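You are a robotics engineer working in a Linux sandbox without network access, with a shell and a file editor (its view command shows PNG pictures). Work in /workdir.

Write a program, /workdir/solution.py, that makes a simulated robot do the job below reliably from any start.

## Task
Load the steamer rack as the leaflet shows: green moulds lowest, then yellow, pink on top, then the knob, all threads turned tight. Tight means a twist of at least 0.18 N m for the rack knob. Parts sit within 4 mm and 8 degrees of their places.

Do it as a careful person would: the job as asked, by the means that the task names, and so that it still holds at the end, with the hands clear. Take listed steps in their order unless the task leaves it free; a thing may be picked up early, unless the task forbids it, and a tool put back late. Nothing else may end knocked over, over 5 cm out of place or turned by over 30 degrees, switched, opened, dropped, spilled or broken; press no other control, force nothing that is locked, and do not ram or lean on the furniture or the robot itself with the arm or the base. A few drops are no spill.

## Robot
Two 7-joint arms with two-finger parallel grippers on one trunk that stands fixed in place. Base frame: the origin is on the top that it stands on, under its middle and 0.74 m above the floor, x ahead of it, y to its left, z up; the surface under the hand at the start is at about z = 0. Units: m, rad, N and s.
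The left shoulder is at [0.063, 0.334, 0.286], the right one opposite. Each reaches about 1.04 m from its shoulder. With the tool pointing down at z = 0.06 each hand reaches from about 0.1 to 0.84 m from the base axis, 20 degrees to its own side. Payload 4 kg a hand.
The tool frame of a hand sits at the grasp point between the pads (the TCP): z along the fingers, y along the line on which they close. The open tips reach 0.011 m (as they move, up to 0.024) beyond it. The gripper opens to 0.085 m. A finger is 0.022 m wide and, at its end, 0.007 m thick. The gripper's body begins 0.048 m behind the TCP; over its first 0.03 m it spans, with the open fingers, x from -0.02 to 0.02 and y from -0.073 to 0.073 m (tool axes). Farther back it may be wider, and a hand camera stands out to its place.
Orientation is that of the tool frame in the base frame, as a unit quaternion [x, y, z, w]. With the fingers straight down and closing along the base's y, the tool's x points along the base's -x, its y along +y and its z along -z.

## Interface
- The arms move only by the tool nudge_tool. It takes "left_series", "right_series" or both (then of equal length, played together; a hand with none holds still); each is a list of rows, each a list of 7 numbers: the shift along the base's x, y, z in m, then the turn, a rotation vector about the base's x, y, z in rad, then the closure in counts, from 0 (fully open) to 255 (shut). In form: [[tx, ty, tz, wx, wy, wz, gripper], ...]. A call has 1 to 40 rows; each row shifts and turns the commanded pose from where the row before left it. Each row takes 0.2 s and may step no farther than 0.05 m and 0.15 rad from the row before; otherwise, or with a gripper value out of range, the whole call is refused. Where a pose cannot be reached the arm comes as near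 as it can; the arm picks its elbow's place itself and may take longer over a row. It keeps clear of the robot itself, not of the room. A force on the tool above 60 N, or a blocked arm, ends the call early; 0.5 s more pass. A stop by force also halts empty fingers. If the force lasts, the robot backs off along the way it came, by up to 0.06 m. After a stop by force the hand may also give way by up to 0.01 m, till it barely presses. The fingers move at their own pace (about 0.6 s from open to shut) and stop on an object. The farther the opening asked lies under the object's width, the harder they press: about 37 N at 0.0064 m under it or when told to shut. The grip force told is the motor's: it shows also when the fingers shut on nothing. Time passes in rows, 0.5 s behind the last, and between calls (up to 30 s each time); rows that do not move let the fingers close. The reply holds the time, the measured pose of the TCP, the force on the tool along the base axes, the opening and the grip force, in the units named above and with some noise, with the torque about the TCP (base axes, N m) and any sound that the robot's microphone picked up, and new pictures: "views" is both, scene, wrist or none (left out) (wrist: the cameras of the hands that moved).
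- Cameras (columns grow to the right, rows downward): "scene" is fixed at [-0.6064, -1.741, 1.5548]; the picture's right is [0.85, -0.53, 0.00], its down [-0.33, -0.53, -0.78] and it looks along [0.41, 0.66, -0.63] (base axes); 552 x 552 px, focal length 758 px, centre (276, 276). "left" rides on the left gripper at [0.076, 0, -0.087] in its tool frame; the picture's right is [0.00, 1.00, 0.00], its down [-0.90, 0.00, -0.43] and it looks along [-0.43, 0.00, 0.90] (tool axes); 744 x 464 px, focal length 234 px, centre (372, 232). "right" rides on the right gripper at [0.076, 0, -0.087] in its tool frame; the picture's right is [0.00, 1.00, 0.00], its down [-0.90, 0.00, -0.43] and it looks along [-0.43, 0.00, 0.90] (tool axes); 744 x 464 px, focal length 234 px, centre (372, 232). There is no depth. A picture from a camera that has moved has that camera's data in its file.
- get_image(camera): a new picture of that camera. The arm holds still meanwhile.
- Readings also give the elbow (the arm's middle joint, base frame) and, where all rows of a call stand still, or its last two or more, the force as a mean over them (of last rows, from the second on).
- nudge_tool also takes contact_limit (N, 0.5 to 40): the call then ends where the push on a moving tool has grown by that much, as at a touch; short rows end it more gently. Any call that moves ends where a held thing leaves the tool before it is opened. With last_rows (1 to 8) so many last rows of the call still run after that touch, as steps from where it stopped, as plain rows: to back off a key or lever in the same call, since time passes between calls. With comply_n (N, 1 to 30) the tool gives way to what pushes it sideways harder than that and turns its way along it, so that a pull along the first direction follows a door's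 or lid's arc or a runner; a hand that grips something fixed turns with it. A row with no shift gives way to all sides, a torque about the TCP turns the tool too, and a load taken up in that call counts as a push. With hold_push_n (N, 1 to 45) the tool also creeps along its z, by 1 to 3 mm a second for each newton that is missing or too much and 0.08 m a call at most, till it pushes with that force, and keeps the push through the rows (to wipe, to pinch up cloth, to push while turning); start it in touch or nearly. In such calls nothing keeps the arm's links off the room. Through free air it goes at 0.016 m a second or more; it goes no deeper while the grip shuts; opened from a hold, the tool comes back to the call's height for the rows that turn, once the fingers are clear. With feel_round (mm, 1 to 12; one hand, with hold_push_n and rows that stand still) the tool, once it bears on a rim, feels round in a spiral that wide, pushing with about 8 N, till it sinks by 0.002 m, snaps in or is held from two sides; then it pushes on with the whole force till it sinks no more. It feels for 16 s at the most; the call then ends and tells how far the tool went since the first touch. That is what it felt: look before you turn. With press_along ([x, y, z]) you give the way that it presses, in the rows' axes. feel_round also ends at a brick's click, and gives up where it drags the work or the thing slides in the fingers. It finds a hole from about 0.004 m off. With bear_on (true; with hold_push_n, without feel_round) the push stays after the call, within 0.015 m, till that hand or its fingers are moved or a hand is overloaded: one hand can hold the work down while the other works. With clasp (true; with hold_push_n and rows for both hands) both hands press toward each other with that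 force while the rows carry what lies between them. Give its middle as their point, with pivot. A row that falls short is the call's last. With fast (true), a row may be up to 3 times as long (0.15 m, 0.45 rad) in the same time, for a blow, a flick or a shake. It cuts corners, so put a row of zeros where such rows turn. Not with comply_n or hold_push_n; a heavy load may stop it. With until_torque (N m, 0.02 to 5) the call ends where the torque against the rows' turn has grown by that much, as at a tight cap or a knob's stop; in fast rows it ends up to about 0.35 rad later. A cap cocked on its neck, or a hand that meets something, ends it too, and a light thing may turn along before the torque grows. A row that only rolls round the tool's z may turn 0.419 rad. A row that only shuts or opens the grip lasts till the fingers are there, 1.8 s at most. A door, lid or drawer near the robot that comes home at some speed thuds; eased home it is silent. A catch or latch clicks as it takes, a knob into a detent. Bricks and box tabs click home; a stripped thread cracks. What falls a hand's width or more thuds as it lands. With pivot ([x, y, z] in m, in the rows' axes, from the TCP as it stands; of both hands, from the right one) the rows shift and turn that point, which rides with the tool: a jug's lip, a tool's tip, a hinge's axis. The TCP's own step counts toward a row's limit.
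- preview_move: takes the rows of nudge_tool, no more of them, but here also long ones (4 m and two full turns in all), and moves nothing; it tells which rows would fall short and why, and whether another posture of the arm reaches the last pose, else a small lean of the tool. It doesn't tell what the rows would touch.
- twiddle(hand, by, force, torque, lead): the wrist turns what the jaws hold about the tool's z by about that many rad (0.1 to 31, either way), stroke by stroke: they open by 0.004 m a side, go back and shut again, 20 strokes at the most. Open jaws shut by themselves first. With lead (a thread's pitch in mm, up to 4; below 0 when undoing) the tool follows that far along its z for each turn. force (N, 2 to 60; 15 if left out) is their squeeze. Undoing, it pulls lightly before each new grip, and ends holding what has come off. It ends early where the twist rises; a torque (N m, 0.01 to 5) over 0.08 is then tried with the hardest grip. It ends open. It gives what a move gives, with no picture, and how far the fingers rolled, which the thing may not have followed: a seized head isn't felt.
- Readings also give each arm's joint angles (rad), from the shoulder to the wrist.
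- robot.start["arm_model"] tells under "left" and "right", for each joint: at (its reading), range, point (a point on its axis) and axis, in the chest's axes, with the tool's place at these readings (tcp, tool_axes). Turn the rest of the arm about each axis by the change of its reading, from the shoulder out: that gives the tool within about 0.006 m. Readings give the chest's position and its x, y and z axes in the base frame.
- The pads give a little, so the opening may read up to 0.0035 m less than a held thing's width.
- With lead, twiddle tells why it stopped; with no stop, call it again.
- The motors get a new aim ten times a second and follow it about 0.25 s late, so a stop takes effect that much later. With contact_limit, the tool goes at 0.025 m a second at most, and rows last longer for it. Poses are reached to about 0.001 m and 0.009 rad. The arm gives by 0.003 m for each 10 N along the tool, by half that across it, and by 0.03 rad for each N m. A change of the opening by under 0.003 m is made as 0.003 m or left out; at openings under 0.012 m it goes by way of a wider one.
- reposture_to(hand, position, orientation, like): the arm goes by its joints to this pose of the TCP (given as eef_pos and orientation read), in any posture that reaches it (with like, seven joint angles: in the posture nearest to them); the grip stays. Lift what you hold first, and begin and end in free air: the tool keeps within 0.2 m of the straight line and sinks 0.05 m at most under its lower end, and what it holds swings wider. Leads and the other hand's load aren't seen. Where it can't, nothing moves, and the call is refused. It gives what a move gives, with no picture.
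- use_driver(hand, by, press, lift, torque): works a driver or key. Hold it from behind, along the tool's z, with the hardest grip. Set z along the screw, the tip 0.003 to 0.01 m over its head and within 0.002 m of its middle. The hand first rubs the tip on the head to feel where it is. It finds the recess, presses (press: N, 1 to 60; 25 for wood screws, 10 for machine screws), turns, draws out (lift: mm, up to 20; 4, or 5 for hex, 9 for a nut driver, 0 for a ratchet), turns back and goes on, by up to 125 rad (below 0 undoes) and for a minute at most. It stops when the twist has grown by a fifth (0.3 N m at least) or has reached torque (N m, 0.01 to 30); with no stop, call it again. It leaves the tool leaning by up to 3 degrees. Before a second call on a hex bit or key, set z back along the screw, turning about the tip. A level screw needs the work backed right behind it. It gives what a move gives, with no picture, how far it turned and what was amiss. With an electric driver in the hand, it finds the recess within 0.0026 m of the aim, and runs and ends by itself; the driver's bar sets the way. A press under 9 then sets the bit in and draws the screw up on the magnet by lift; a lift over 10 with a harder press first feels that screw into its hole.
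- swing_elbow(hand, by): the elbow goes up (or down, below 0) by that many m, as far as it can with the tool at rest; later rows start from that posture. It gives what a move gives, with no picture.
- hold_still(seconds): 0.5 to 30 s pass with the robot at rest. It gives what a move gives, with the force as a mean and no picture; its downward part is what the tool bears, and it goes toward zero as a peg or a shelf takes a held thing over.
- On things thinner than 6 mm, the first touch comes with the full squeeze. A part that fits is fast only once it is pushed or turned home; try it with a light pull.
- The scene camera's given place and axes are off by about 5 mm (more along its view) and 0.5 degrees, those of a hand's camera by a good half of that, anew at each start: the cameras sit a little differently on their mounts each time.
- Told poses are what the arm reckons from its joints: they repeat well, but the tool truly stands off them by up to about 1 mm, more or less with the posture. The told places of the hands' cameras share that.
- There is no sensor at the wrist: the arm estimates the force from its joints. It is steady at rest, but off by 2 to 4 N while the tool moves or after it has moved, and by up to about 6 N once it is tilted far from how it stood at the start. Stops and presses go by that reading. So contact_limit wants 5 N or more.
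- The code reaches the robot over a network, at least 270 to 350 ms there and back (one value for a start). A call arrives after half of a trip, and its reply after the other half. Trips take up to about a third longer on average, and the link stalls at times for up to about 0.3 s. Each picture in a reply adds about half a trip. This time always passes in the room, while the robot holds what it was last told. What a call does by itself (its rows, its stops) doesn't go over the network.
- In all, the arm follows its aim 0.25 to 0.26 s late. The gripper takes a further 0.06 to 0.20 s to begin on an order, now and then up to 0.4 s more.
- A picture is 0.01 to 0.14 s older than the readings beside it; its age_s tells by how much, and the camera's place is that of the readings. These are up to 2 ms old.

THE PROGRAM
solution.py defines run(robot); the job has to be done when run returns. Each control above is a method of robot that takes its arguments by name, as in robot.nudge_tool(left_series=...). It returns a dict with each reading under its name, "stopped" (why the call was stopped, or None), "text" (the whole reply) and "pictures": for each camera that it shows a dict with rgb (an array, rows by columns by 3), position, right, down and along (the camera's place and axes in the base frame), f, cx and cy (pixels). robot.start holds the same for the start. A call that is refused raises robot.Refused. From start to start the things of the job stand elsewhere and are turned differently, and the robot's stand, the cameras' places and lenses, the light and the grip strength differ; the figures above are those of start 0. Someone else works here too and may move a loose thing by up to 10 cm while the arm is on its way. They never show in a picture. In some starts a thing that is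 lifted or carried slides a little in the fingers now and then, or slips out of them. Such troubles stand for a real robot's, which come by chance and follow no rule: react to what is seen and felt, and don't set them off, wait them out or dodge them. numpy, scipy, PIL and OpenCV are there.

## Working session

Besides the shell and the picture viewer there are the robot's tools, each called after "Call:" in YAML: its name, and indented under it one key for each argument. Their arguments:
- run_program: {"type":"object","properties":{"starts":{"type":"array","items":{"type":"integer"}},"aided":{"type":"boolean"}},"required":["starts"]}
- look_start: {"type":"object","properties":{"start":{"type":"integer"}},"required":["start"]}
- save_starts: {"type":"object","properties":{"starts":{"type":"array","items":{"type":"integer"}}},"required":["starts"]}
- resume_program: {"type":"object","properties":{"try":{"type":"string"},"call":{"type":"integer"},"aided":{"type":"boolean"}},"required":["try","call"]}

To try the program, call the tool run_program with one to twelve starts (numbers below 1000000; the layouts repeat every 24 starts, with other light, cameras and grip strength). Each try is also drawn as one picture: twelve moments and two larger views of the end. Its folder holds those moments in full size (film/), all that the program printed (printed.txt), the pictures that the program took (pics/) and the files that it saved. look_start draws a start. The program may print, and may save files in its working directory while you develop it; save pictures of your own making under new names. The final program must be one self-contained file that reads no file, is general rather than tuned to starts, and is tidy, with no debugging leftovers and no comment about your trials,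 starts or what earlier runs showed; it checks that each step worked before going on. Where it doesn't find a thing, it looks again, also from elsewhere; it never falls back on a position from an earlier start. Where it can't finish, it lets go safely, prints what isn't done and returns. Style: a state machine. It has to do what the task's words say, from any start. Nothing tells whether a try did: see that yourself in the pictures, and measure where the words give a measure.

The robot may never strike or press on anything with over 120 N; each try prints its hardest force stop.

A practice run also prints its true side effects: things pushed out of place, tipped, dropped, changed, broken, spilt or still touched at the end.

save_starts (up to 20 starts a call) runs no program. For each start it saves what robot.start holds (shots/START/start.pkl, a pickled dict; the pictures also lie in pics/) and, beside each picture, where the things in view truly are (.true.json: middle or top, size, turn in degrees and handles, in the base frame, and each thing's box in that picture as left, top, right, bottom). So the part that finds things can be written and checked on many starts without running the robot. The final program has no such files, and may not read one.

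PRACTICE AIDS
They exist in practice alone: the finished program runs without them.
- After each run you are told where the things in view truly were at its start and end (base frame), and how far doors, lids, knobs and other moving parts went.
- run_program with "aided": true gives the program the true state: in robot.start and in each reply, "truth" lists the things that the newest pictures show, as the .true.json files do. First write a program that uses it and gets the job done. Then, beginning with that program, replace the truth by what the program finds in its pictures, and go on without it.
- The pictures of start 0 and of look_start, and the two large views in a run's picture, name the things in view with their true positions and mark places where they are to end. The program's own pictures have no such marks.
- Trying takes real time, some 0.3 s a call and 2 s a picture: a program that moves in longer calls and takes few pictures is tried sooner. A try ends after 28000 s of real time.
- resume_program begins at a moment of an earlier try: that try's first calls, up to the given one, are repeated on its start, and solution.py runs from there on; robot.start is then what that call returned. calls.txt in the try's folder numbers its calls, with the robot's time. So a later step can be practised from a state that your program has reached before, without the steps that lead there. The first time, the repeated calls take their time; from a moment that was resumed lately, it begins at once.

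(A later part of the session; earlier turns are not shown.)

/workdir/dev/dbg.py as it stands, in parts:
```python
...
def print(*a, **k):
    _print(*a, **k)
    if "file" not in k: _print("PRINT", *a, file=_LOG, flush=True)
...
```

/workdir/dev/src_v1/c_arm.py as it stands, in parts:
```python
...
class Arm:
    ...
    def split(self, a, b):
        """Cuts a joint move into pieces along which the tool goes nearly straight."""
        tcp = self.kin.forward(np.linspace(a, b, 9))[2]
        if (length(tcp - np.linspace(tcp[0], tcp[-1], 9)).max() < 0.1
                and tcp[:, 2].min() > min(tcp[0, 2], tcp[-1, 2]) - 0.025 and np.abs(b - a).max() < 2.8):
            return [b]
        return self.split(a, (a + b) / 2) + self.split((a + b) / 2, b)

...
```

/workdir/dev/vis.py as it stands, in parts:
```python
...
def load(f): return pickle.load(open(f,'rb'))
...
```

```bash
cd /workdir && cat src/e_fit.py; sed -n 286,296p src/g_job.py
```

```text
# ------------------------------------------------------------------------------ measuring parts

def circle(radius, z, count, brighter=0, at=(0.0, 0.0), far_only=False):
    """Rows for the points of a level circle: place, outward direction, brighter side, far_only.

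    `brighter` is 1 for outside, -1 for inside and 0 if unknown.  A circle that is `far_only`
    shows as an edge only where it faces away from the camera."""
    outward = heading(np.arange(count) * TAU / count)
    return np.column_stack([at + radius * outward, np.tile(z, count), outward,
                            np.tile((0, brighter, far_only), (count, 1))])


RIMS = {"plate": circle(RADIUS["plate"], SHEET, 120, -1), "foot": circle(0.069, 0.0075, 120)}


def plate_circles(filled=()):
    """Rows for a plate's rim, vents and holes; in place of a hole that is filled, the mould's rim shows."""
    rows = [RIMS["plate"][::2]]
    for number, angle in enumerate(np.arange(3) * TAU / 3):
        hole = HOLE_OFFSET * heading(angle)
        rows.append(circle(0.025, MOULD_SEAT, 24, 0, hole) if number in filled else circle(HOLE_RADIUS, SHEET, 24, 1, hole))
        rows += [circle(VENT_RADIUS, SHEET, 6, 1, out * heading(angle + TAU / 6 + by)) for out, by in VENTS]
    return np.vstack(rows)


CIRCLES = {"plate": plate_circles(), "foot": RIMS["foot"], "mould": circle(0.025, 0.034, 60),
           "knob": np.vstack([circle(0.0161, 0.04, 60), circle(0.018, 0.038, 48, far_only=True)]),
           "spacer": np.vstack([circle(0.011, 0.0255, 36), circle(0.0056, 0.025, 24)])}
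DOWN_THE_BORE = np.vstack([circle(0.011, 0.0255, 24), circle(BORE_RADIUS, 0, 48, -1)])
KNOB_FACE = circle(0.0161, 0.04, 60, -1)             # it is lighter than the fluted edge round it
MOULD_OUTLINE = np.vstack([circle(0.0256, 0.019, 72)[:36], circle(0.0256, 0.034, 72)[36:]])     # seen from its +y side
SIDEWAYS = circle(1, 0, 6)[:, :3]


def placed(rows, state):
    """The points of these rows and their outward directions, for a state (x, y, base, yaw)."""
    spin = turn(2, state[3]).T
    return rows[:, :3] @ spin + state[:3], rows[:, 3:6] @ spin


def find_edges(shot, rows, state, window):
    """Looks across each point of a part's circles for the strongest edge within `window` pixels.

    Gives the rows that have one, its pixel, the way across it, and how many rows were in sight."""
    points, outward = placed(rows, state)
    pixels = shot.project(points)
    along = shot.project(points + 1e-4 * np.cross(UP, outward)) - pixels
    across = along[:, ::-1] * (-1, 1) / (length(along)[:, None] + 1e-12)
    steps = np.arange(-window - 1, window + 1.01, 0.5)
    rgb, seen = shot.read(pixels[:, None] + steps[:, None] * across[:, None])
    slope = rgb[:, 2:] - rgb[:, :-2]
    strength = np.where(rows[:, 6:7] == 0, length(slope) / math.sqrt(3), rows[:, 6:7] * slope.mean(-1))
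    best = (strength[:, 1:-1] * (1 - 0.5 * (steps[2:-2] / window) ** 2)).argmax(1) + 1
    before, peak, after = (strength[np.arange(len(rows)), best + k] for k in (-1, 0, 1))
    offset = steps[best + 1] + 0.25 * (before - after) / np.minimum(before - 2 * peak + after, -1e-6)
    rays = points - shot.eye
    in_sight = (seen.all(1) & (length(rays[:, :2]) < -WIDEST_VIEW * rays[:, 2])
                & ((rows[:, 7] == 0) | ((rays * outward).sum(1) > 0)))
    good = in_sight & (peak > 4) & (peak >= np.maximum(before, after))
    return rows[good], (pixels + offset[:, None] * across)[good], across[good], in_sight.sum()


def fit(shots, parts, windows=(5, 3, 2), height=False, mount=False, circles=CIRCLES):
    """Moves the parts to where their circles match the edges in the pictures.

    With `height` their heights are fitted too, and with `mount` the camera's place on the hand.
    Gives for each part the share of its points in sight that lie on an edge."""
    arm = shots[0].arm
    free = np.array([1, 1, height, 1])
    for window in windows:
        states = np.array([(*part.xy, part.base, part.yaw) for part in parts])
        edges = [(shot, k, *find_edges(shot, circles[part.kind], states[k], window))
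                 for shot in shots for k, part in enumerate(parts)]
        edges = [entry for entry in edges if entry[-1] > 10]

        def misses(change):
            moved = states + change[6:].reshape(-1, 4) * free
            camera = arm.mount + change[:6] if mount else None
            return [((shot.project(placed(rows, moved[k])[0], camera) - pixels) * across).sum(1)
                    for shot, k, rows, pixels, across, _ in edges]

        stiffness = np.r_[np.full(6, 30), np.ravel([(10, 10, 100, 1 if part.kind == "plate" else 1e5) for part in parts])]
        change = least_squares(lambda x: np.concatenate(misses(x) + [x * stiffness]), np.zeros(len(stiffness)),
                               loss="soft_l1", f_scale=window / 8, x_scale=1e-3, max_nfev=8).x
        left_over = misses(change)
        for part, state in zip(parts, states + change[6:].reshape(-1, 4) * free):
            part.xy, part.base, part.yaw = state[:2], state[2], state[3]
        if mount:
            arm.mount = arm.mount + change[:6]
    matched, in_sight = np.zeros((2, len(parts)))
    for (_, k, *_, count), miss in zip(edges, left_over):
        matched[k] += np.sum(np.abs(miss) < 1.2)
        in_sight[k] += count
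    return matched / np.maximum(in_sight, 24)


def best_fit(shot, part, rows, shifts, windows, height=False):
    """A fit from several first guesses, for circles that have others close beside them."""
    guesses = [replace(part, xy=part.xy + shift[:2], base=part.base + shift[2]) for shift in (np.zeros(3), *shifts)]
    matches = [fit([shot], [guess], windows, height, circles={part.kind: rows})[0] for guess in guesses]
    best = guesses[np.argmax(matches)]
    part.xy, part.base = best.xy, best.base
    return max(matches)


def contrast(shot, rows, state):
    """How unlike it is outside a part's circles and inside, and how well the brighter side fits; up to 2."""
    points, outward = placed(rows, state)
    rgb, seen = shot.read(shot.project(points[:, None] + np.array([[-0.002], [0.002]]) * outward[:, None]))
    step, seen = rgb[:, 1] - rgb[:, 0], seen.all(1)
    brighter = np.where(rows[:, 6] == 0, length(step) / 2, rows[:, 6] * step.mean(1))
    return np.sum((np.tanh(length(step) / 50) + np.tanh(brighter / 30))[seen]) / max(seen.sum(), 20)


def measure(shot, part, height=False, filled=(), spin=TAU / 6):
    """Moves a part to where it is seen, close to its known place, and gives how well it matches there.

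    A plate may have some of its holes filled, and may have turned by as much as `spin`."""
    if part.kind != "plate":
        return fit([shot], [part], (9, 5, 3, 2), height)[0]
    rows = plate_circles(filled)
    fit([shot], [part], (7, 5, 3, 2), height, circles=RIMS)
    part.yaw += max(np.arange(-spin, spin, 0.025),
                    key=lambda by: contrast(shot, rows, (*part.xy, part.base, part.yaw + by)) - 0.02 * abs(by))
    return fit([shot], [part], (3, 2), height, circles={"plate": rows})[0]


def measure_below(shot, part):
    """The same for a part below the camera, and its height too; of a knob it is the top face that counts."""
    if part.kind in ("plate", "mould"):
        return measure(shot, part, height=True)
    fit([shot], [part], (9, 5))
    if part.kind == "knob":
        return best_fit(shot, part, KNOB_FACE, 0.0012 * SIDEWAYS, (3, 2, 2), height=True)
    return best_fit(shot, part, CIRCLES["spacer"], 0.003 * SIDEWAYS, (4, 3, 2), height=True)


def measure_held(shot, part):
    """The same for a part in the fingers, which may have slid down; of a spacer it is the bore's lower end that counts."""
    if part.kind == "spacer":
        return best_fit(shot, part, DOWN_THE_BORE, 0.0025 * SIDEWAYS, (4, 3, 2))
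    if part.kind == "knob":
        return best_fit(shot, part, CIRCLES["knob"], np.outer((-0.002, -0.004, -0.006, -0.008), UP), (4, 3, 2), height=True)
    if part.kind == "plate":
        return measure(shot, part, height=True)
    seen = replace(part, yaw=bearing(shot.eye[:2] - part.xy) - math.pi / 2)
    match = fit([shot], [seen], (9, 5, 3, 3), height=True, circles={"mould": MOULD_OUTLINE})[0]
    part.xy, part.base = seen.xy, (part.base + seen.base) / 2      # its fluted outline gives the height only roughly
    return match


def confirmed(shot, part):
    """Whether a part that seems to be on the table also shows the finer edges of its kind."""
    return fit([shot], [part])[0] >= 0.5 or (part.kind == "knob" and measure_below(shot, replace(part)) > 0.65)


def sight_disc(shot, disc, filled, astray):
    """The foot, or a plate with these holes filled, as it is seen at its known height; or None.

    Unless it may have gone astray, it is sought only close to its known place."""
    rim, seen = RIMS[disc.kind][0], replace(disc)
    if astray:
        grid, score = roundness(shot, disc.base + rim[2], rim[:1])
        score[length(grid - disc.xy) > STRAYING] = 0
        seen.xy = grid[np.unravel_index(score.argmax(), score.shape)]
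    match = measure(shot, seen, filled=filled, spin=math.pi if astray else TAU / 6)
    return seen if match > 0.38 and (disc.kind == "plate" or identify(shot, "foot", seen.xy)) else None


def sight_rod(shot, xy):
    """The middle of the rod's tip, close to the rack's: an even disc, dark or bright, in a ring of another shade."""
    steps = np.arange(-0.0018, 0.0018, 0.0001)
    places = np.dstack(np.meshgrid(xy[0] + steps, xy[1] + steps, ROD_TOP)).reshape(-1, 1, 3)
    around = np.column_stack([heading(np.arange(24) * TAU / 24), np.zeros(24)])
    core, disc, ring = (shot.read(shot.project(places + radius * around))[0] for radius in (0.0015, 0.0028, 0.0044))
    score = (np.tanh(length(ring - disc) / 25) - np.tanh(length(disc - core) / 25)).mean(1)
    return places[(score - (length(places[:, 0, :2] - xy) / 0.004) ** 2).argmax(), 0, :2]


    def choose(self):
        """Picks the next part, the arm for it and its way."""
        if len(self.rack) == len(STEPS):
            return self.finish
        name = STEPS[len(self.rack)]
        if self.tier_in_doubt and name in ("spacer", "knob") and self.setbacks[len(self.rack)] < MOST_SETBACKS / 2:
            return self.inspect
        arms = [self.arms[side] for side in (("right", "left") if "mould" in name else ("left", "right"))]
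        first = arms[0].kin.shoulder[:2] if "mould" in name else self.foot.xy
        named = sorted((part for part in self.loose if part.name == name), key=lambda part: length(part.xy - first))
        parts, goals = [part for part in named if not part.tip], self.goals()
```

```bash
cd /workdir && cat dev/dbg.py; cat dev/e18.py; cat dev/off.py
```

```text
# ---- development harness
import pickle as _pk, time as _tm, traceback as _tb
_LOG = open("log.txt", "w")
def L(*a):
    print(*a, file=_LOG, flush=True)
np.set_printoptions(precision=4, suppress=True, linewidth=200)
_N = [0, 0]; _SEEN = []; _JOB = [None]
def _shot(self):
    r = self.robot.get_image(camera=self.side); p = r["pictures"][self.side]; _N[0] += 1; _N[1] += 1
    job = _JOB[0]
    d = dict(side=self.side, picture=p, truth=r.get("truth"), mount=self.mount, readings={k: v for k, v in self.readings.items() if k not in ("pictures", "truth", "arm_model")}, state=getattr(job, "_state", ""))
    for k in ("loose", "rack"): d[k] = [(q.kind, q.xy, q.base, q.yaw, q.colour) for q in getattr(job, k)]
    d["foot"] = job.foot and job.foot.xy
    T = job.transfer
    if T: d["move"] = dict(part=(T.part.kind, T.part.xy, T.part.base, T.part.yaw, T.part.colour), goal=(T.goal.kind, T.goal.xy, T.goal.base, T.goal.yaw, T.goal.colour), pick=T.pick)
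    _pk.dump(d, open(f"s{_N[0]:03d}.pkl", "wb")); L(f"  #{_N[1]} shot s{_N[0]:03d}", self.side)
    if r.get("truth"):
        for t in r["truth"]:
            if t["name"].split()[-1] in RADIUS and t["centre"][2] < 0.03 or t["name"].endswith("foot"):
                if not any(n == t["name"] and length(np.array(c[:2]) - t["centre"][:2]) < 0.004 for n, c in _SEEN):
                    if job.foot is not None: L("    TRUTH NEW PLACE", t["name"], t["centre"], t.get("yaw"), t.get("tilt"))
                    _SEEN.append((t["name"], t["centre"]))
    if r.get("truth") and job.foot is not None:
        L("    truth near rack:", [(t["name"].split()[0][:3] + t["name"].split()[-1][:2], t["centre"], t.get("yaw"), t.get("tilt")) for t in r["truth"] if length(np.array(t.get("centre", [9, 9])[:2]) - job.foot.xy) < 0.08][-4:])
    return Shot(self, p)
Arm.shot = _shot
_call = Arm.call
def _c(self, control, **a):
    _call(self, control, **a); r = self.readings; _N[1] += 1
    rows = a.get(self.side + "_series")
    L(f"  #{_N[1]} t{r['t']} {self.side[0]} {len(rows) if rows else 'other'} {({k: v for k, v in a.items() if 'series' not in k and k not in ('position', 'orientation', 'like', 'hand')})} pos {self.position} F {r[self.side + '_contact_force']} M {r[self.side + '_moment']} open {self.opening} grip {r[self.side + '_finger_force']} q {self.q.round(2)} stop {r['stopped']}",
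      [l for l in r["text"].split("\n") if not l.startswith(("left_", "right_", "t:", "chest", "truth", "left joints allow", "right joints allow"))][:4] or "")
    _QS.append((_N[1], self.side, self.q))
    return r["stopped"]
_QS = []
Arm.call = _c
_fit = fit
def fit(shots, parts, *a, **k):
    before = [np.r_[p.xy, p.base] for p in parts]; m = _fit(shots, parts, *a, **k)
    if len(parts) == 1: L(f"  fit {parts[0].name} n{len(shots)} -> {parts[0].xy} base {parts[0].base:.4f} yaw {math.degrees(parts[0].yaw):.1f} d {((np.r_[parts[0].xy, parts[0].base] - before[0]) * 1000).round(1)} match {m.round(2)}")
    else: L(f"  fit {len(parts)} parts match {m.round(2)} mount {(shots[0].arm.mount * 1000).round(1)}")
    return m
def _wrap(name):
    f = getattr(Job, name)
    def g(self):
        _JOB[0] = self; self._state = name; t = _tm.process_time(); L(f"== {name} (rack {len(self.rack)})")
        try: n = f(self)
        except Exception as e:
            L("!! ", name, repr(e))
            if not isinstance(e, Trouble): L(_tb.format_exc())
            raise
        if name in ("choose", "take_out") and n == self.approach: T = self.way.aim.purpose; L(f"  plan {T.arm.side} {T.part.name} {T.part.xy} -> {T.goal.xy} az {np.degrees(T.pick[3]):.0f}->{np.degrees(T.place[3]):.0f} tilt {np.degrees(T.pick[4]):.0f} cost {self.way.cost:.2f} legs {len(self.way.legs)} cpu {_tm.process_time() - t:.1f}")
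        if name == "survey": L("  parts", [(p.name, p.xy.round(4).tolist()) for p in [self.foot] + self.loose if p])
        return n
    g.__name__ = name
    setattr(Job, name, g)
for _n, _f in list(vars(Job).items()):
    if callable(_f) and _n in ("survey", "choose", "approach", "grasp", "carry", "align", "seat", "release", "check", "tighten", "screw", "recover", "finish", "give_up", "put_back", "unscrew", "search", "set_down", "inspect", "take_out"): _wrap(_n)

_sr = sight_rod
def sight_rod(shot, xy, *a):
    r = _sr(shot, xy, *a); L("  rod", r, ((r - xy) * 1000).round(1)); return r
_nt = Job.notice
def _notice(self, shot):
    c = _nt(self, shot)
    if c: L("  NOTICED", [(p.name, p.xy.round(3).tolist()) for p in [self.foot] + self.loose])
    return c
Job.notice = _notice

_sd = sight_disc
def sight_disc(shot, disc, *a):
    r = _sd(shot, disc, *a); L("  disc", disc.kind, None if r is None else (((r.xy - disc.xy) * 1000).round(1), round(math.degrees(r.yaw - disc.yaw), 1))); return r
_print = print
def print(*a, **k):
    _print(*a, **k)
    if "file" not in k: _print("PRINT", *a, file=_LOG, flush=True)
_sf = Job.sight_loose
def _sight_loose(self, shot, part):
    r = _sf(self, shot, part)
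    if part.name in self.fallen: L("  LOOSE", part.name, part.xy, round(math.degrees(part.tip)), round(math.degrees(part.yaw)), "->", r and (r.xy, round(math.degrees(r.tip)), round(math.degrees(r.yaw))))
    return r
Job.sight_loose = _sight_loose
_ff = find_fallen
def find_fallen(shot, name):
    r = _ff(shot, name); L("  FALLEN", name, r and (r.xy, round(math.degrees(r.tip)), round(math.degrees(r.yaw)))); return r

_lm = lean_matches
def lean_matches(shot, mould):
    r = _lm(shot, mould); L(f"  LEAN {mould.xy} level {r[0]:.2f} best {r[1:].max():.2f} at {math.degrees(LEANS[r.argmax(), 0]):.0f}"); return r
rng = np.random.default_rng()
def truth(job):
    T = job.robot.get_image(camera=job.transfer.arm.side)["truth"]; _N[1] += 1; z = job.top_plate.base + .01
    near = [t for t in T if "centre" in t and length(np.array(t["centre"][:2]) - job.foot.xy) < .085 and -.014 < t["centre"][2] - z < .012]
    return next((t for t in near if t["name"].endswith("plate")), None), [t for t in near if t["name"].endswith("mould")]
_done = set()
def cock(job):
    move = job.transfer; arm, goal = move.arm, move.goal; az, tilt = arm.pose[3:]; xy = goal.xy; a0 = bearing(xy - job.foot.xy)
    arm.set_opening(.068); pl, ms = truth(job); off = job.foot.xy - pl["centre"][:2]
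    for k in range(6):
        m = min(ms, key=lambda m: length(xy - m["centre"][:2])); xy = np.array(m["centre"][:2]) + off; spin = wrap(bearing(xy - job.foot.xy) - a0); a = az + .7 * spin
        if max(t["tilt"] for t in ms) >= 6 or abs(spin) > .6: break
        p = grip_pose(replace(goal, xy=xy, base=goal.base + .002), a, tilt); arm.move(raised(p, arm.pose[2] - p[2])); arm.move(p); arm.grip(.052, .004)
        th = math.radians(rng.choice([9, 11, 13, 15, 18])); lean = th if tilt < .45 else -th
        up = .026 * math.sin(th) + rng.uniform(-.0025, 0); s = rng.uniform(.001, .004) * (th < .5)
        pivot = np.r_[xy, goal.base + .017]; R = turn(2, a) @ turn(1, lean) @ turn(2, -a)
        q = np.r_[pivot + R @ (p[:3] - pivot) + (*(-np.sign(lean) * s * heading(a)), up), a, tilt + lean]
        arm.move(raised(p, .03), raised(q, .03)); stop = arm.glide(q, contact_limit=6); arm.set_opening(.068)
        arm.move(raised(arm.pose, .04), way_out(goal, p)); pl, ms = truth(job)
        L(f"COCK th {math.degrees(lean):.0f} up {up*1e3:.1f} s {s*1e3:.1f}", [t["tilt"] for t in ms])
    if pl: job.top_plate.yaw += 0
    move.arm.aim = arm.aim
    job.hold = None; job.rack.append(goal); arm.move(way_out(goal, grip_pose(goal, *arm.pose[3:])))
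    return job.check
_seat = Job.seat
def seat(job):
    nxt = _seat(job); n = len(job.rack)
    if n % 5 == 3 and job.transfer.goal.racked and n not in _done:
        _done.add(n); return cock(job)
    return nxt
Job.seat = seat
"""offline helpers: load the sources, make arms from saved readings"""
import glob, pickle, sys, os, json, time
for f in sorted(glob.glob('/workdir/src/*.py')): exec(compile(open(f).read(), f, 'exec'))
np.set_printoptions(precision=3, suppress=True, linewidth=220)
class FakeRobot:
    class Refused(Exception): pass
    def __init__(s, n): s.start = pickle.load(open(f'/workdir/shots/{n%24}/start.pkl', 'rb'))
def make_arms(n):
    robot = FakeRobot(n); room = Room(); readings = dict(robot.start)
    arms = {s: Arm(robot, s, readings, room) for s in ("left", "right")}
    arms["left"].other, arms["right"].other = arms["right"], arms["left"]
    return arms, readings, room
KINDS = {'foot':'foot','plate':'plate','mould':'mould','spacer':'spacer','knob':'knob'}
def truth_parts(truth):
    out = []
    for t in truth:
        k = t['name'].split()[-1]
        if k in KINDS:
            c = t['centre']; col = t['name'].split()[0] if k == 'mould' else ''
            out.append(Part(k, np.array(c[:2]), round(c[2] - HEIGHT[k] / 2, 4), math.radians(t['yaw'] + 90), col))
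    return out
def merge(parts):
    out = []
    for p in parts:
        if not any(p.kind == o.kind and length(p.xy - o.xy) < 0.01 for o in out): out.append(p)
    return out
def load_survey(d):
    n = int(d.rstrip('/').split('start')[-1]); arms, readings, room = make_arms(n)
    shots = []; truth = []
    for v in pickle.load(open(d + '/survey.pkl', 'rb')):
        readings.update(v['readings']); s = Shot(arms[v['side']], v['picture']); s.i = v['i']; s.raw = v['picture']['rgb']; shots.append(s); truth += truth_parts(v['truth'] or [])
    return arms, shots, merge(truth)
def load_shot(d, n):
    k = int(d.rstrip('/').split('start')[-1]); arms, readings, room = make_arms(k)
    v = pickle.load(open(f'{d}/s{n:03d}.pkl', 'rb')); readings.update(v['readings']); arm = arms[v['side']]; arm.mount = v['mount']
    v['rack'] = [Part(*a) for a in v['rack']]; v['loose'] = [Part(*a) for a in v['loose']]
    return Shot(arm, v['picture']), v
```

```bash
cd /workdir && cat > dev/lst.py <<'EOF'
import glob, json, sys, numpy as np
for d in sys.argv[1:]:
    print(d, ' | '.join(f"{f.split('/')[-1][:5]} {np.round(json.load(open(f))['position'],3).tolist()}".replace(', ',',') for f in sorted(glob.glob(f'/workdir/runs/{d}/pics/*.json')) if '/000_' not in f))
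EOF
python dev/lst.py 043_start230 043_start235 044_start243 | tr '|' '\n' | awk '/start/ || /_l/' | tr '\n' ' '
```

```text
043_start230 004_r [0.329,-0.041,0.36]   016_l [0.38,0.219,0.329]   019_l [0.321,-0.052,0.359]   022_l [0.331,0.249,0.359]   028_l [0.308,0.2,0.201]   041_l [0.403,-0.005,0.334]   048_l [0.402,-0.005,0.328]   120_l [0.476,0.429,0.208]   127_l [0.475,0.424,0.216]   129_l [0.475,0.427,0.3]   133_l [0.417,0.408,0.208]   141_l [0.402,-0.008,0.343]   147_l [0.399,-0.008,0.329]   151_l [0.45,0.282,0.201]   159_l [0.403,-0.006,0.333]   165_l [0.401,-0.007,0.327]   226_l [0.478,0.546,0.209]   233_l [0.402,-0.008,0.343]   236_l [0.4,-0.009,0.343]   242_l [0.4,-0.009,0.327]   250_l [0.31,0.366,0.201]   257_l [0.403,-0.007,0.334]   260_l [0.4,-0.006,0.334]   266_l [0.4,-0.006,0.332]   325_l [0.464,0.162,0.187]   334_l [0.403,-0.006,0.322] 043_start235 005_r [0.33,-0.04,0.361]   015_l [0.38,0.218,0.33]   018_l [0.32,-0.052,0.359]   021_l [0.331,0.249,0.359]   026_l [0.308,0.2,0.201]   036_l [0.407,-0.007,0.334]   048_l [0.309,0.203,0.215]   054_l [0.31,0.2,0.201]   063_l [0.406,-0.008,0.334]   070_l [0.405,-0.009,0.328]   135_l [0.493,0.406,0.208]   142_l [0.495,0.403,0.216]   145_l [0.405,0.427,0.209]   153_l [0.407,-0.01,0.344]   160_l [0.406,-0.01,0.329]   163_l [0.451,0.284,0.202]   171_l [0.408,-0.009,0.334]   178_l [0.407,-0.007,0.327]   243_l [0.456,0.551,0.209]   252_l [0.405,-0.009,0.344]   254_l [0.403,-0.009,0.344]   261_l [0.402,-0.01,0.328]   264_l [0.31,0.366,0.201]   272_l [0.406,-0.008,0.334]   274_l [0.404,-0.006,0.334]   280_l [0.403,-0.006,0.332]   342_l [0.445,0.164,0.187]   351_l [0.407,-0.009,0.322] 044_start243 016_r [0.329,-0.039,0.36]   026_l [0.378,0.22,0.329]   031_l [0.319,-0.05,0.359]   039_l [0.328,0.251,0.36]   049_l [0.288,0.004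,0.202]   057_l [0.326,-0.219,0.334]   060_l [0.329,-0.22,0.334]   067_l [0.328,-0.219,0.329]   184_l [0.467,0.19,0.209]   192_l [0.323,-0.218,0.344]   198_l [0.324,-0.217,0.329]   202_l [0.429,0.085,0.202]   210_l [0.327,-0.217,0.335]   217_l [0.328,-0.218,0.33]   280_l [0.508,0.296,0.21]   287_l [0.507,0.294,0.216]   291_l [0.534,0.37,0.209]   299_l [0.322,-0.217,0.345]   305_l [0.323,-0.218,0.329]   308_l [0.289,0.168,0.203]   316_l [0.325,-0.217,0.336]   322_l [0.327,-0.219,0.335]   383_l [0.447,-0.186,0.189]   393_l [0.325,-0.219,0.324] 
```

```bash
cd /workdir && rm -f pics/z.png && python - <<'EOF'
import cv2, numpy as np
L=[('043_start230','120','127'),('043_start235','135','142'),('044_start243','280','287'),('043_start235','036','063')]
cv2.imwrite('pics/z.png',np.vstack([np.hstack([cv2.imread(f'runs/{d}/pics/{n}_left.png') for n in ns]) for d,*ns in L]))
EOF
python dev/lst.py 043_start231 043_start226
```

```text
043_start231 010_r [0.329,-0.04,0.358] | 014_r [0.299,-0.161,0.358] | 017_r [0.299,-0.449,0.358] | 027_l [0.378,0.22,0.328] | 032_l [0.319,-0.05,0.36] | 038_l [0.329,0.25,0.359] | 050_l [0.255,0.053,0.2] | 060_l [0.303,-0.164,0.333] | 068_l [0.255,0.053,0.215] | 075_l [0.303,-0.164,0.359] | 080_l [0.252,0.052,0.2] | 088_l [0.306,-0.163,0.333] | 096_l [0.307,-0.163,0.328] | 110_r [0.218,-0.3,0.212] | 118_r [0.32,-0.137,0.345] | 124_r [0.321,-0.137,0.322] | 127_r [0.32,-0.383,0.214] | 135_r [0.258,-0.16,0.346] | 141_r [0.257,-0.162,0.323] | 144_r [0.398,-0.461,0.196] | 152_r [0.276,-0.188,0.221] | 158_r [0.275,-0.188,0.307] | 161_r [0.402,-0.318,0.241] | 168_l [0.391,0.241,0.207] | 177_l [0.303,-0.164,0.343] | 184_l [0.301,-0.162,0.327] | 187_l [0.396,0.134,0.2] | 194_l [0.304,-0.163,0.333] | 201_l [0.304,-0.161,0.327] | 206_r [0.126,-0.424,0.213] | 213_r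 [0.334,-0.203,0.285] | 218_r [0.335,-0.203,0.324] | 222_r [0.322,-0.305,0.195] | 229_r [0.203,-0.166,0.267] | 234_r [0.204,-0.164,0.305] | 240_r [0.399,-0.384,0.196] | 249_r [0.343,-0.068,0.329] | 254_r [0.343,-0.067,0.306] | 256_r [0.401,-0.316,0.287] | 262_l [0.333,0.362,0.208] | 269_l [0.303,-0.162,0.344] | 275_l [0.302,-0.164,0.327] | 279_l [0.255,0.216,0.2] | 286_l [0.304,-0.162,0.333] | 292_l [0.304,-0.162,0.332] | 297_r [0.244,-0.374,0.211] | 304_r [0.314,-0.198,0.328] | 309_r [0.316,-0.198,0.327] | 315_r [0.32,-0.461,0.195] | 322_r [0.206,-0.15,0.313] | 327_r [0.206,-0.149,0.312] | 332_r [0.398,-0.305,0.195] | 340_r [0.314,-0.067,0.314] | 345_r [0.313,-0.066,0.313] | 347_r [0.4,-0.316,0.333] | 355_l [0.424,-0.106,0.187] | 364_l [0.306,-0.162,0.322]
043_start226 012_r [0.33,-0.04,0.36] | 014_r [0.3,-0.16,0.361] | 017_r [0.3,-0.45,0.361] | 021_l [0.379,0.22,0.329] | 026_l [0.319,-0.051,0.36] | 033_l [0.329,0.249,0.36] | 035_r [0.1,-0.601,0.361] | 045_l [0.29,0.005,0.201] | 053_l [0.295,-0.195,0.334] | 056_l [0.298,-0.196,0.334] | 063_l [0.297,-0.196,0.329] | 073_r [0.284,-0.348,0.214] | 082_r [0.327,-0.187,0.24] | 088_r [0.326,-0.188,0.321] | 092_r [0.357,-0.439,0.214] | 100_r [0.279,-0.261,0.24] | 106_r [0.277,-0.26,0.326] | 110_r [0.434,-0.517,0.215] | 119_r [0.28,-0.171,0.348] | 125_r [0.28,-0.169,0.324] | 127_r [0.475,-0.198,0.245] | 138_l [0.475,0.211,0.208] | 147_l [0.292,-0.194,0.343] | 153_l [0.292,-0.194,0.329] | 160_l [0.432,0.088,0.2] | 168_l [0.292,-0.195,0.334] | 170_l [0.294,-0.194,0.334] | 180_l [0.431,0.092,0.216] | 182_l [0.293,-0.196,0.36] | 188_l [0.429,0.089,0.201] | 195_l [0.294,-0.197,0.334] | 202_l [0.295,-0.195,0.34] | 213_r [0.175,-0.413,0.217] | 221_r [0.177,-0.418,0.233] | 224_r [0.19,-0.412,0.215] | 234_r [0.325,-0.201,0.287] | 239_r [0.324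,-0.202,0.324] | 242_r [0.356,-0.362,0.199] | 250_r [0.23,-0.115,0.332] | 255_r [0.231,-0.116,0.31] | 258_r [0.435,-0.438,0.214] | 266_r [0.277,-0.261,0.286] | 271_r [0.277,-0.259,0.324] | 273_r [0.475,-0.199,0.291] | 283_l [0.417,0.234,0.209] | 291_l [0.29,-0.194,0.343] | 297_l [0.289,-0.194,0.328] | 300_l [0.288,0.169,0.201] | 308_l [0.291,-0.196,0.334] | 310_l [0.294,-0.193,0.334] | 316_l [0.294,-0.193,0.333] | 327_r [0.259,-0.461,0.209] | 334_r [0.308,-0.178,0.327] | 339_r [0.306,-0.178,0.326] | 343_r [0.357,-0.518,0.199] | 350_r [0.216,-0.141,0.317] | 355_r [0.217,-0.142,0.316] | 358_r [0.461,-0.368,0.199] | 366_r [0.271,-0.294,0.317] | 371_r [0.272,-0.293,0.315] | 373_r [0.476,-0.202,0.336] | 378_l [0.446,-0.058,0.188] | 389_l [0.293,-0.198,0.322] | 401_l [0.484,-0.122,0.186] | 405_l [0.293,-0.197,0.359] | 410_l [0.444,-0.056,0.189] | 420_l [0.294,-0.197,0.321]
```

View /workdir/pics/z.png

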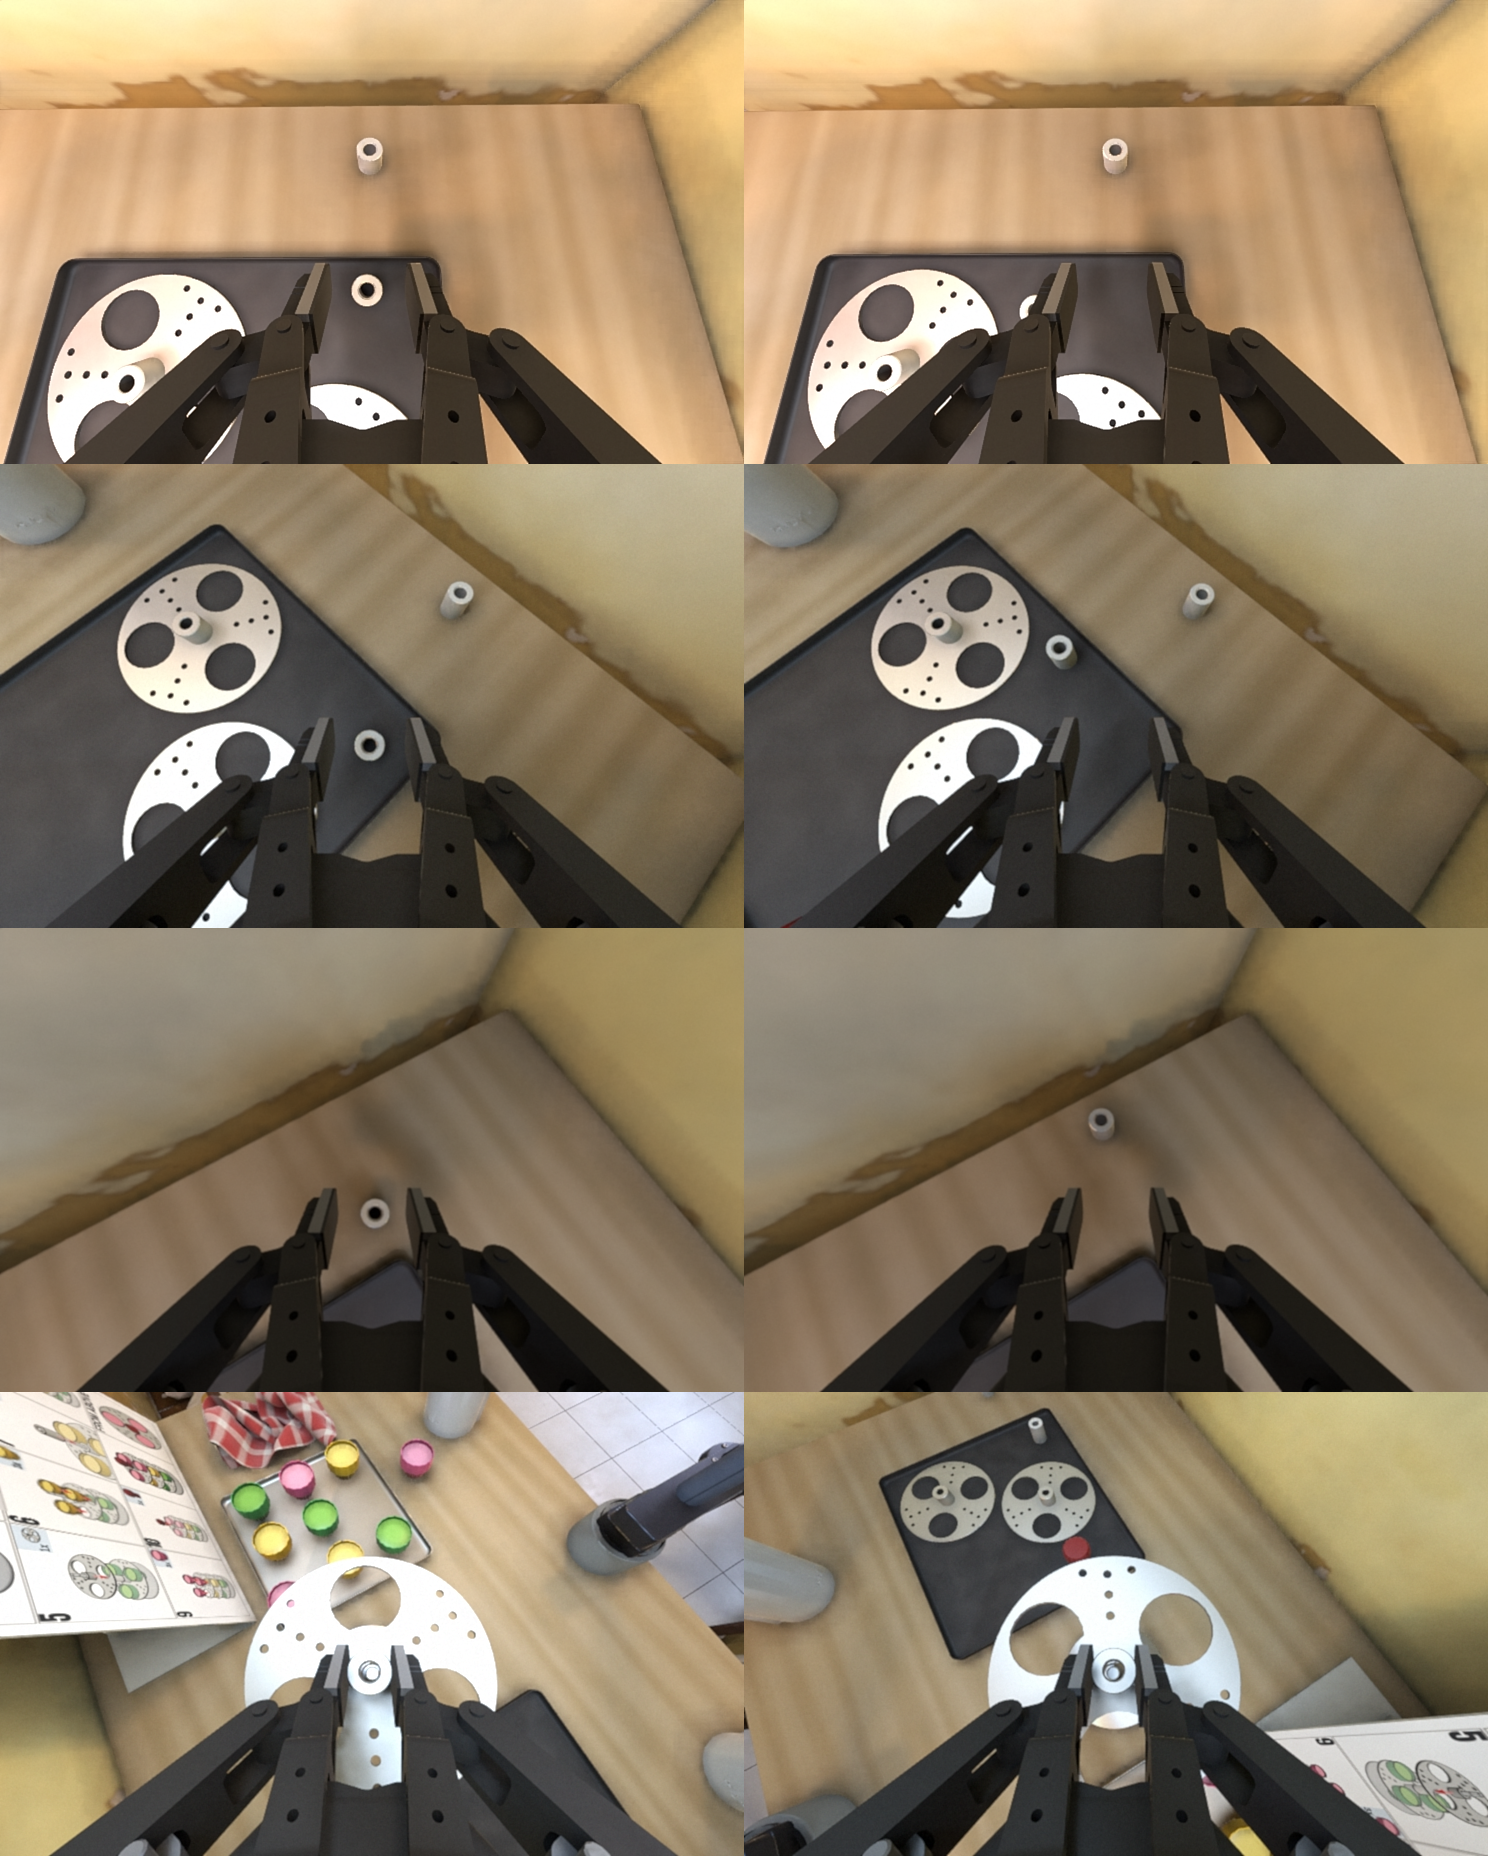

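```bash
cd /workdir && grep -n "    def \|^class \|^def " src/c_arm.py && sed -n '/    def call/,/    def stand_beside/p' src/c_arm.py | head -330
```

```text
19:class Reach:
28:    def of(cls, q, cost=0.0):
32:    def take(self, which):
35:    def thinned(self):
45:class Aim:
55:class Way:
61:def apart(postures, others):
67:def most_novel(postures, known, count):
76:def legs_of(path):
83:def upright_midway(path):
88:def strain(ease):
92:def legs_between(poses):
96:class Detours:
101:    def __init__(self, arm, aims, posts):
108:    def grow(self, wanted):
130:class Arm:
136:    def __init__(self, robot, side, readings, room):
150:    def q(self):
154:    def position(self):
158:    def axes(self):
162:    def opening(self):
166:    def pose(self):
173:    def grip_force(self):
176:    def holds(self, width):
181:    def outline(self):
188:    def surroundings_gap(self, balls, posts):
192:    def eases(self, q, posts):
209:    def standing_ease(self, poses, posts):
213:    def hand_gap(self, poses, opening, posts, load=()):
220:    def aim_at(self, pose, onward, cost, posts, purpose=None):
230:    def outset(self, reach, posts):
234:    def swung(self, reach, posts, least, leeway):
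245:    def followed(self, reach, leg, posts, least):
252:    def rehearse(self, reach, legs, posts, leeway=0.0):
263:    def bearing_change(self, start, end):
267:    def winding(self, twist):
271:    def path(self, start, end, level, ramp, course):
286:    def passes(self, paths, posts):
291:    def plain_paths(self, start, end, posts, least_ease):
302:    def completed(self, q, route, return_route, aim, posts):
321:    def detour_to(self, aims, posts, patience):
338:    def way_to(self, aims, posts, patience):
352:    def call(self, control, **arguments):
364:    def rows(self, poses):
370:    def glide(self, *corners, step=0.03, swing=0.13, **options):
383:    def move(self, *corners, **options):
390:    def swing(self, rise):
396:    def go(self, legs, posts, ahead=()):
416:    def set_opening(self, opening):
420:    def grip(self, width, squeeze):
426:    def rise(self, posts):
433:    def shot(self):
438:    def stand_at(self, poses, posts, dislike, patience):
451:    def stand_over(self, eye, azimuth, posts):
457:    def stand_beside(self, point, bearings, posts):
465:    def park(self, posts):
    def call(self, control, **arguments):
        try:
            self.readings.update(control(**arguments))
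        except self.robot.Refused as refusal:
            raise Trouble(f"the {self.side} arm refused a move: {refusal}") from refusal
        for line in self.readings["text"].splitlines():
            if "leant on" in line:
                print(line)
        if self.readings["stopped"]:
            self.aim = self.position, self.axes
        return self.readings["stopped"]

    def rows(self, poses):
        positions = np.vstack([self.aim[0], poses[:, :3]])
        axes = np.concatenate([self.aim[1][None], tool_axes(poses)])
        turns = Rotation.from_matrix(axes[1:] @ transposed(axes[:-1])).as_rotvec()
        return [[*map(float, row), self.closure] for row in np.hstack([np.diff(positions, axis=0), turns])]

    def glide(self, *corners, step=0.03, swing=0.13, **options):
        """Moves the tool through these poses; gives the reason if it was stopped on the way."""
        corners = np.vstack([self.pose, *corners])
        corners[:, 3] = np.unwrap(corners[:, 3])
        poses = resample(corners, step, swing, ease=True)[1:]
        for piece in np.array_split(poses, math.ceil(len(poses) / 40)):
            rows = self.rows(piece)
            self.aim = piece[-1, :3], tool_axes(piece[-1])
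            stopped = self.call(self.robot.nudge_tool, **{self.side + "_series": rows}, **options)
            if stopped:
                return stopped
        return None

    def move(self, *corners, **options):
        """A glide through free air, which has to arrive."""
        stopped = self.glide(*corners, **options)
        if stopped or length(self.position - self.aim[0]) > 0.006:
            self.aim = self.position, self.axes
            raise Trouble(f"the {self.side} hand did not arrive: {stopped or 'it fell short'}")

    def swing(self, rise):
        before = self.q
        stopped = self.call(self.robot.swing_elbow, hand=self.side, by=float(rise + math.copysign(0.003, rise)))
        if stopped or length(self.q - before) < 0.025:
            raise Trouble(f"the {self.side} elbow did not swing: {stopped or 'it fell short'}")

    def go(self, legs, posts, ahead=()):
        """Goes along these legs, and leaves the elbow where it is needed for the legs ahead."""
        legs, swings = list(legs), 0
        while legs or ahead:
            leeways = np.linspace(0, MOST_LEEWAY - self.boldness / 2, 3)
            tries = (self.rehearse(Reach.of(self.q), [*legs, *ahead], posts, leeway) for leeway in leeways)
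            reach = next(filter(None, tries), None)
            if reach is None or swings > 4:
                raise Trouble(f"the {self.side} arm has no room to go on")
            rises = reach.rises[(reach.cost + 0.05 * swings * (reach.rises[:, 0] != 0)).argmin()]
            if rises[0]:
                self.swing(rises[0])
                swings += 1
            elif legs:
                count = min(np.r_[np.flatnonzero(rises), len(legs), 4])
                self.move(*(leg[1:] for leg in legs[:count]))
                legs, swings = legs[count:], 0
            else:
                break

    def set_opening(self, opening):
        self.closure = int(np.clip(round(255 * (1 - opening / FULLY_OPEN)), 0, 255))
        self.call(self.robot.nudge_tool, **{self.side + "_series": [[0.0] * 6 + [self.closure]]})

    def grip(self, width, squeeze):
        """Shuts the fingers on a thing this wide, and a little further if they press only feebly."""
        self.set_opening(width - squeeze)
        if self.holds(width) and self.grip_force < 12:
            self.set_opening(width - squeeze - 0.004)

    def rise(self, posts):
        """Lifts the hand straight up, clear of the parts round it."""
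        pose = self.pose
        top = max([Room.CLUTTER] + [top for x, y, radius, _, top in posts if length(pose[:2] - (x, y)) < radius + 0.08])
        if pose[2] < top + 0.04:
            self.glide(raised(pose, top + 0.04 - pose[2]), contact_limit=15)

    def shot(self):
        return Shot(self, self.robot.get_image(camera=self.side)["pictures"][self.side])

    # -- places to stand

    def stand_at(self, poses, posts, dislike, patience):
        """Takes the empty hand to the least disliked of these poses that it finds a way to."""
        for self.boldness in (0.0, BOLD):
            gap = self.hand_gap(poses, self.opening, posts)
            ease = np.minimum(self.standing_ease(poses, posts), (gap - ARM_MARGIN) / 0.03)
            order = [k for k in np.argsort(dislike + 2 * strain(ease)) if ease[k] >= 0]
            aims = (self.aim_at(poses[k], [], dislike[k], posts) for k in order[:6])
            way = self.way_to(filter(None, aims), posts, patience)
            if way:
                self.go(way.legs, posts)
                return
        raise Trouble(f"the {self.side} arm finds no way to where it should stand")

    def stand_over(self, eye, azimuth, posts):
        """Brings the camera to this point, looking down, with the hand near this azimuth."""
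        poses = np.array([(0, 0, 0, azimuth + by, tilt) for by in np.arange(12) * TAU / 12 for tilt in (0.1, 0.3)])
        poses[:, :3] = eye - tool_axes(poses) @ CAMERA
        self.stand_at(poses, posts, np.abs(wrap(poses[:, 3] - azimuth)), 40)

    def stand_beside(self, point, bearings, posts):
```

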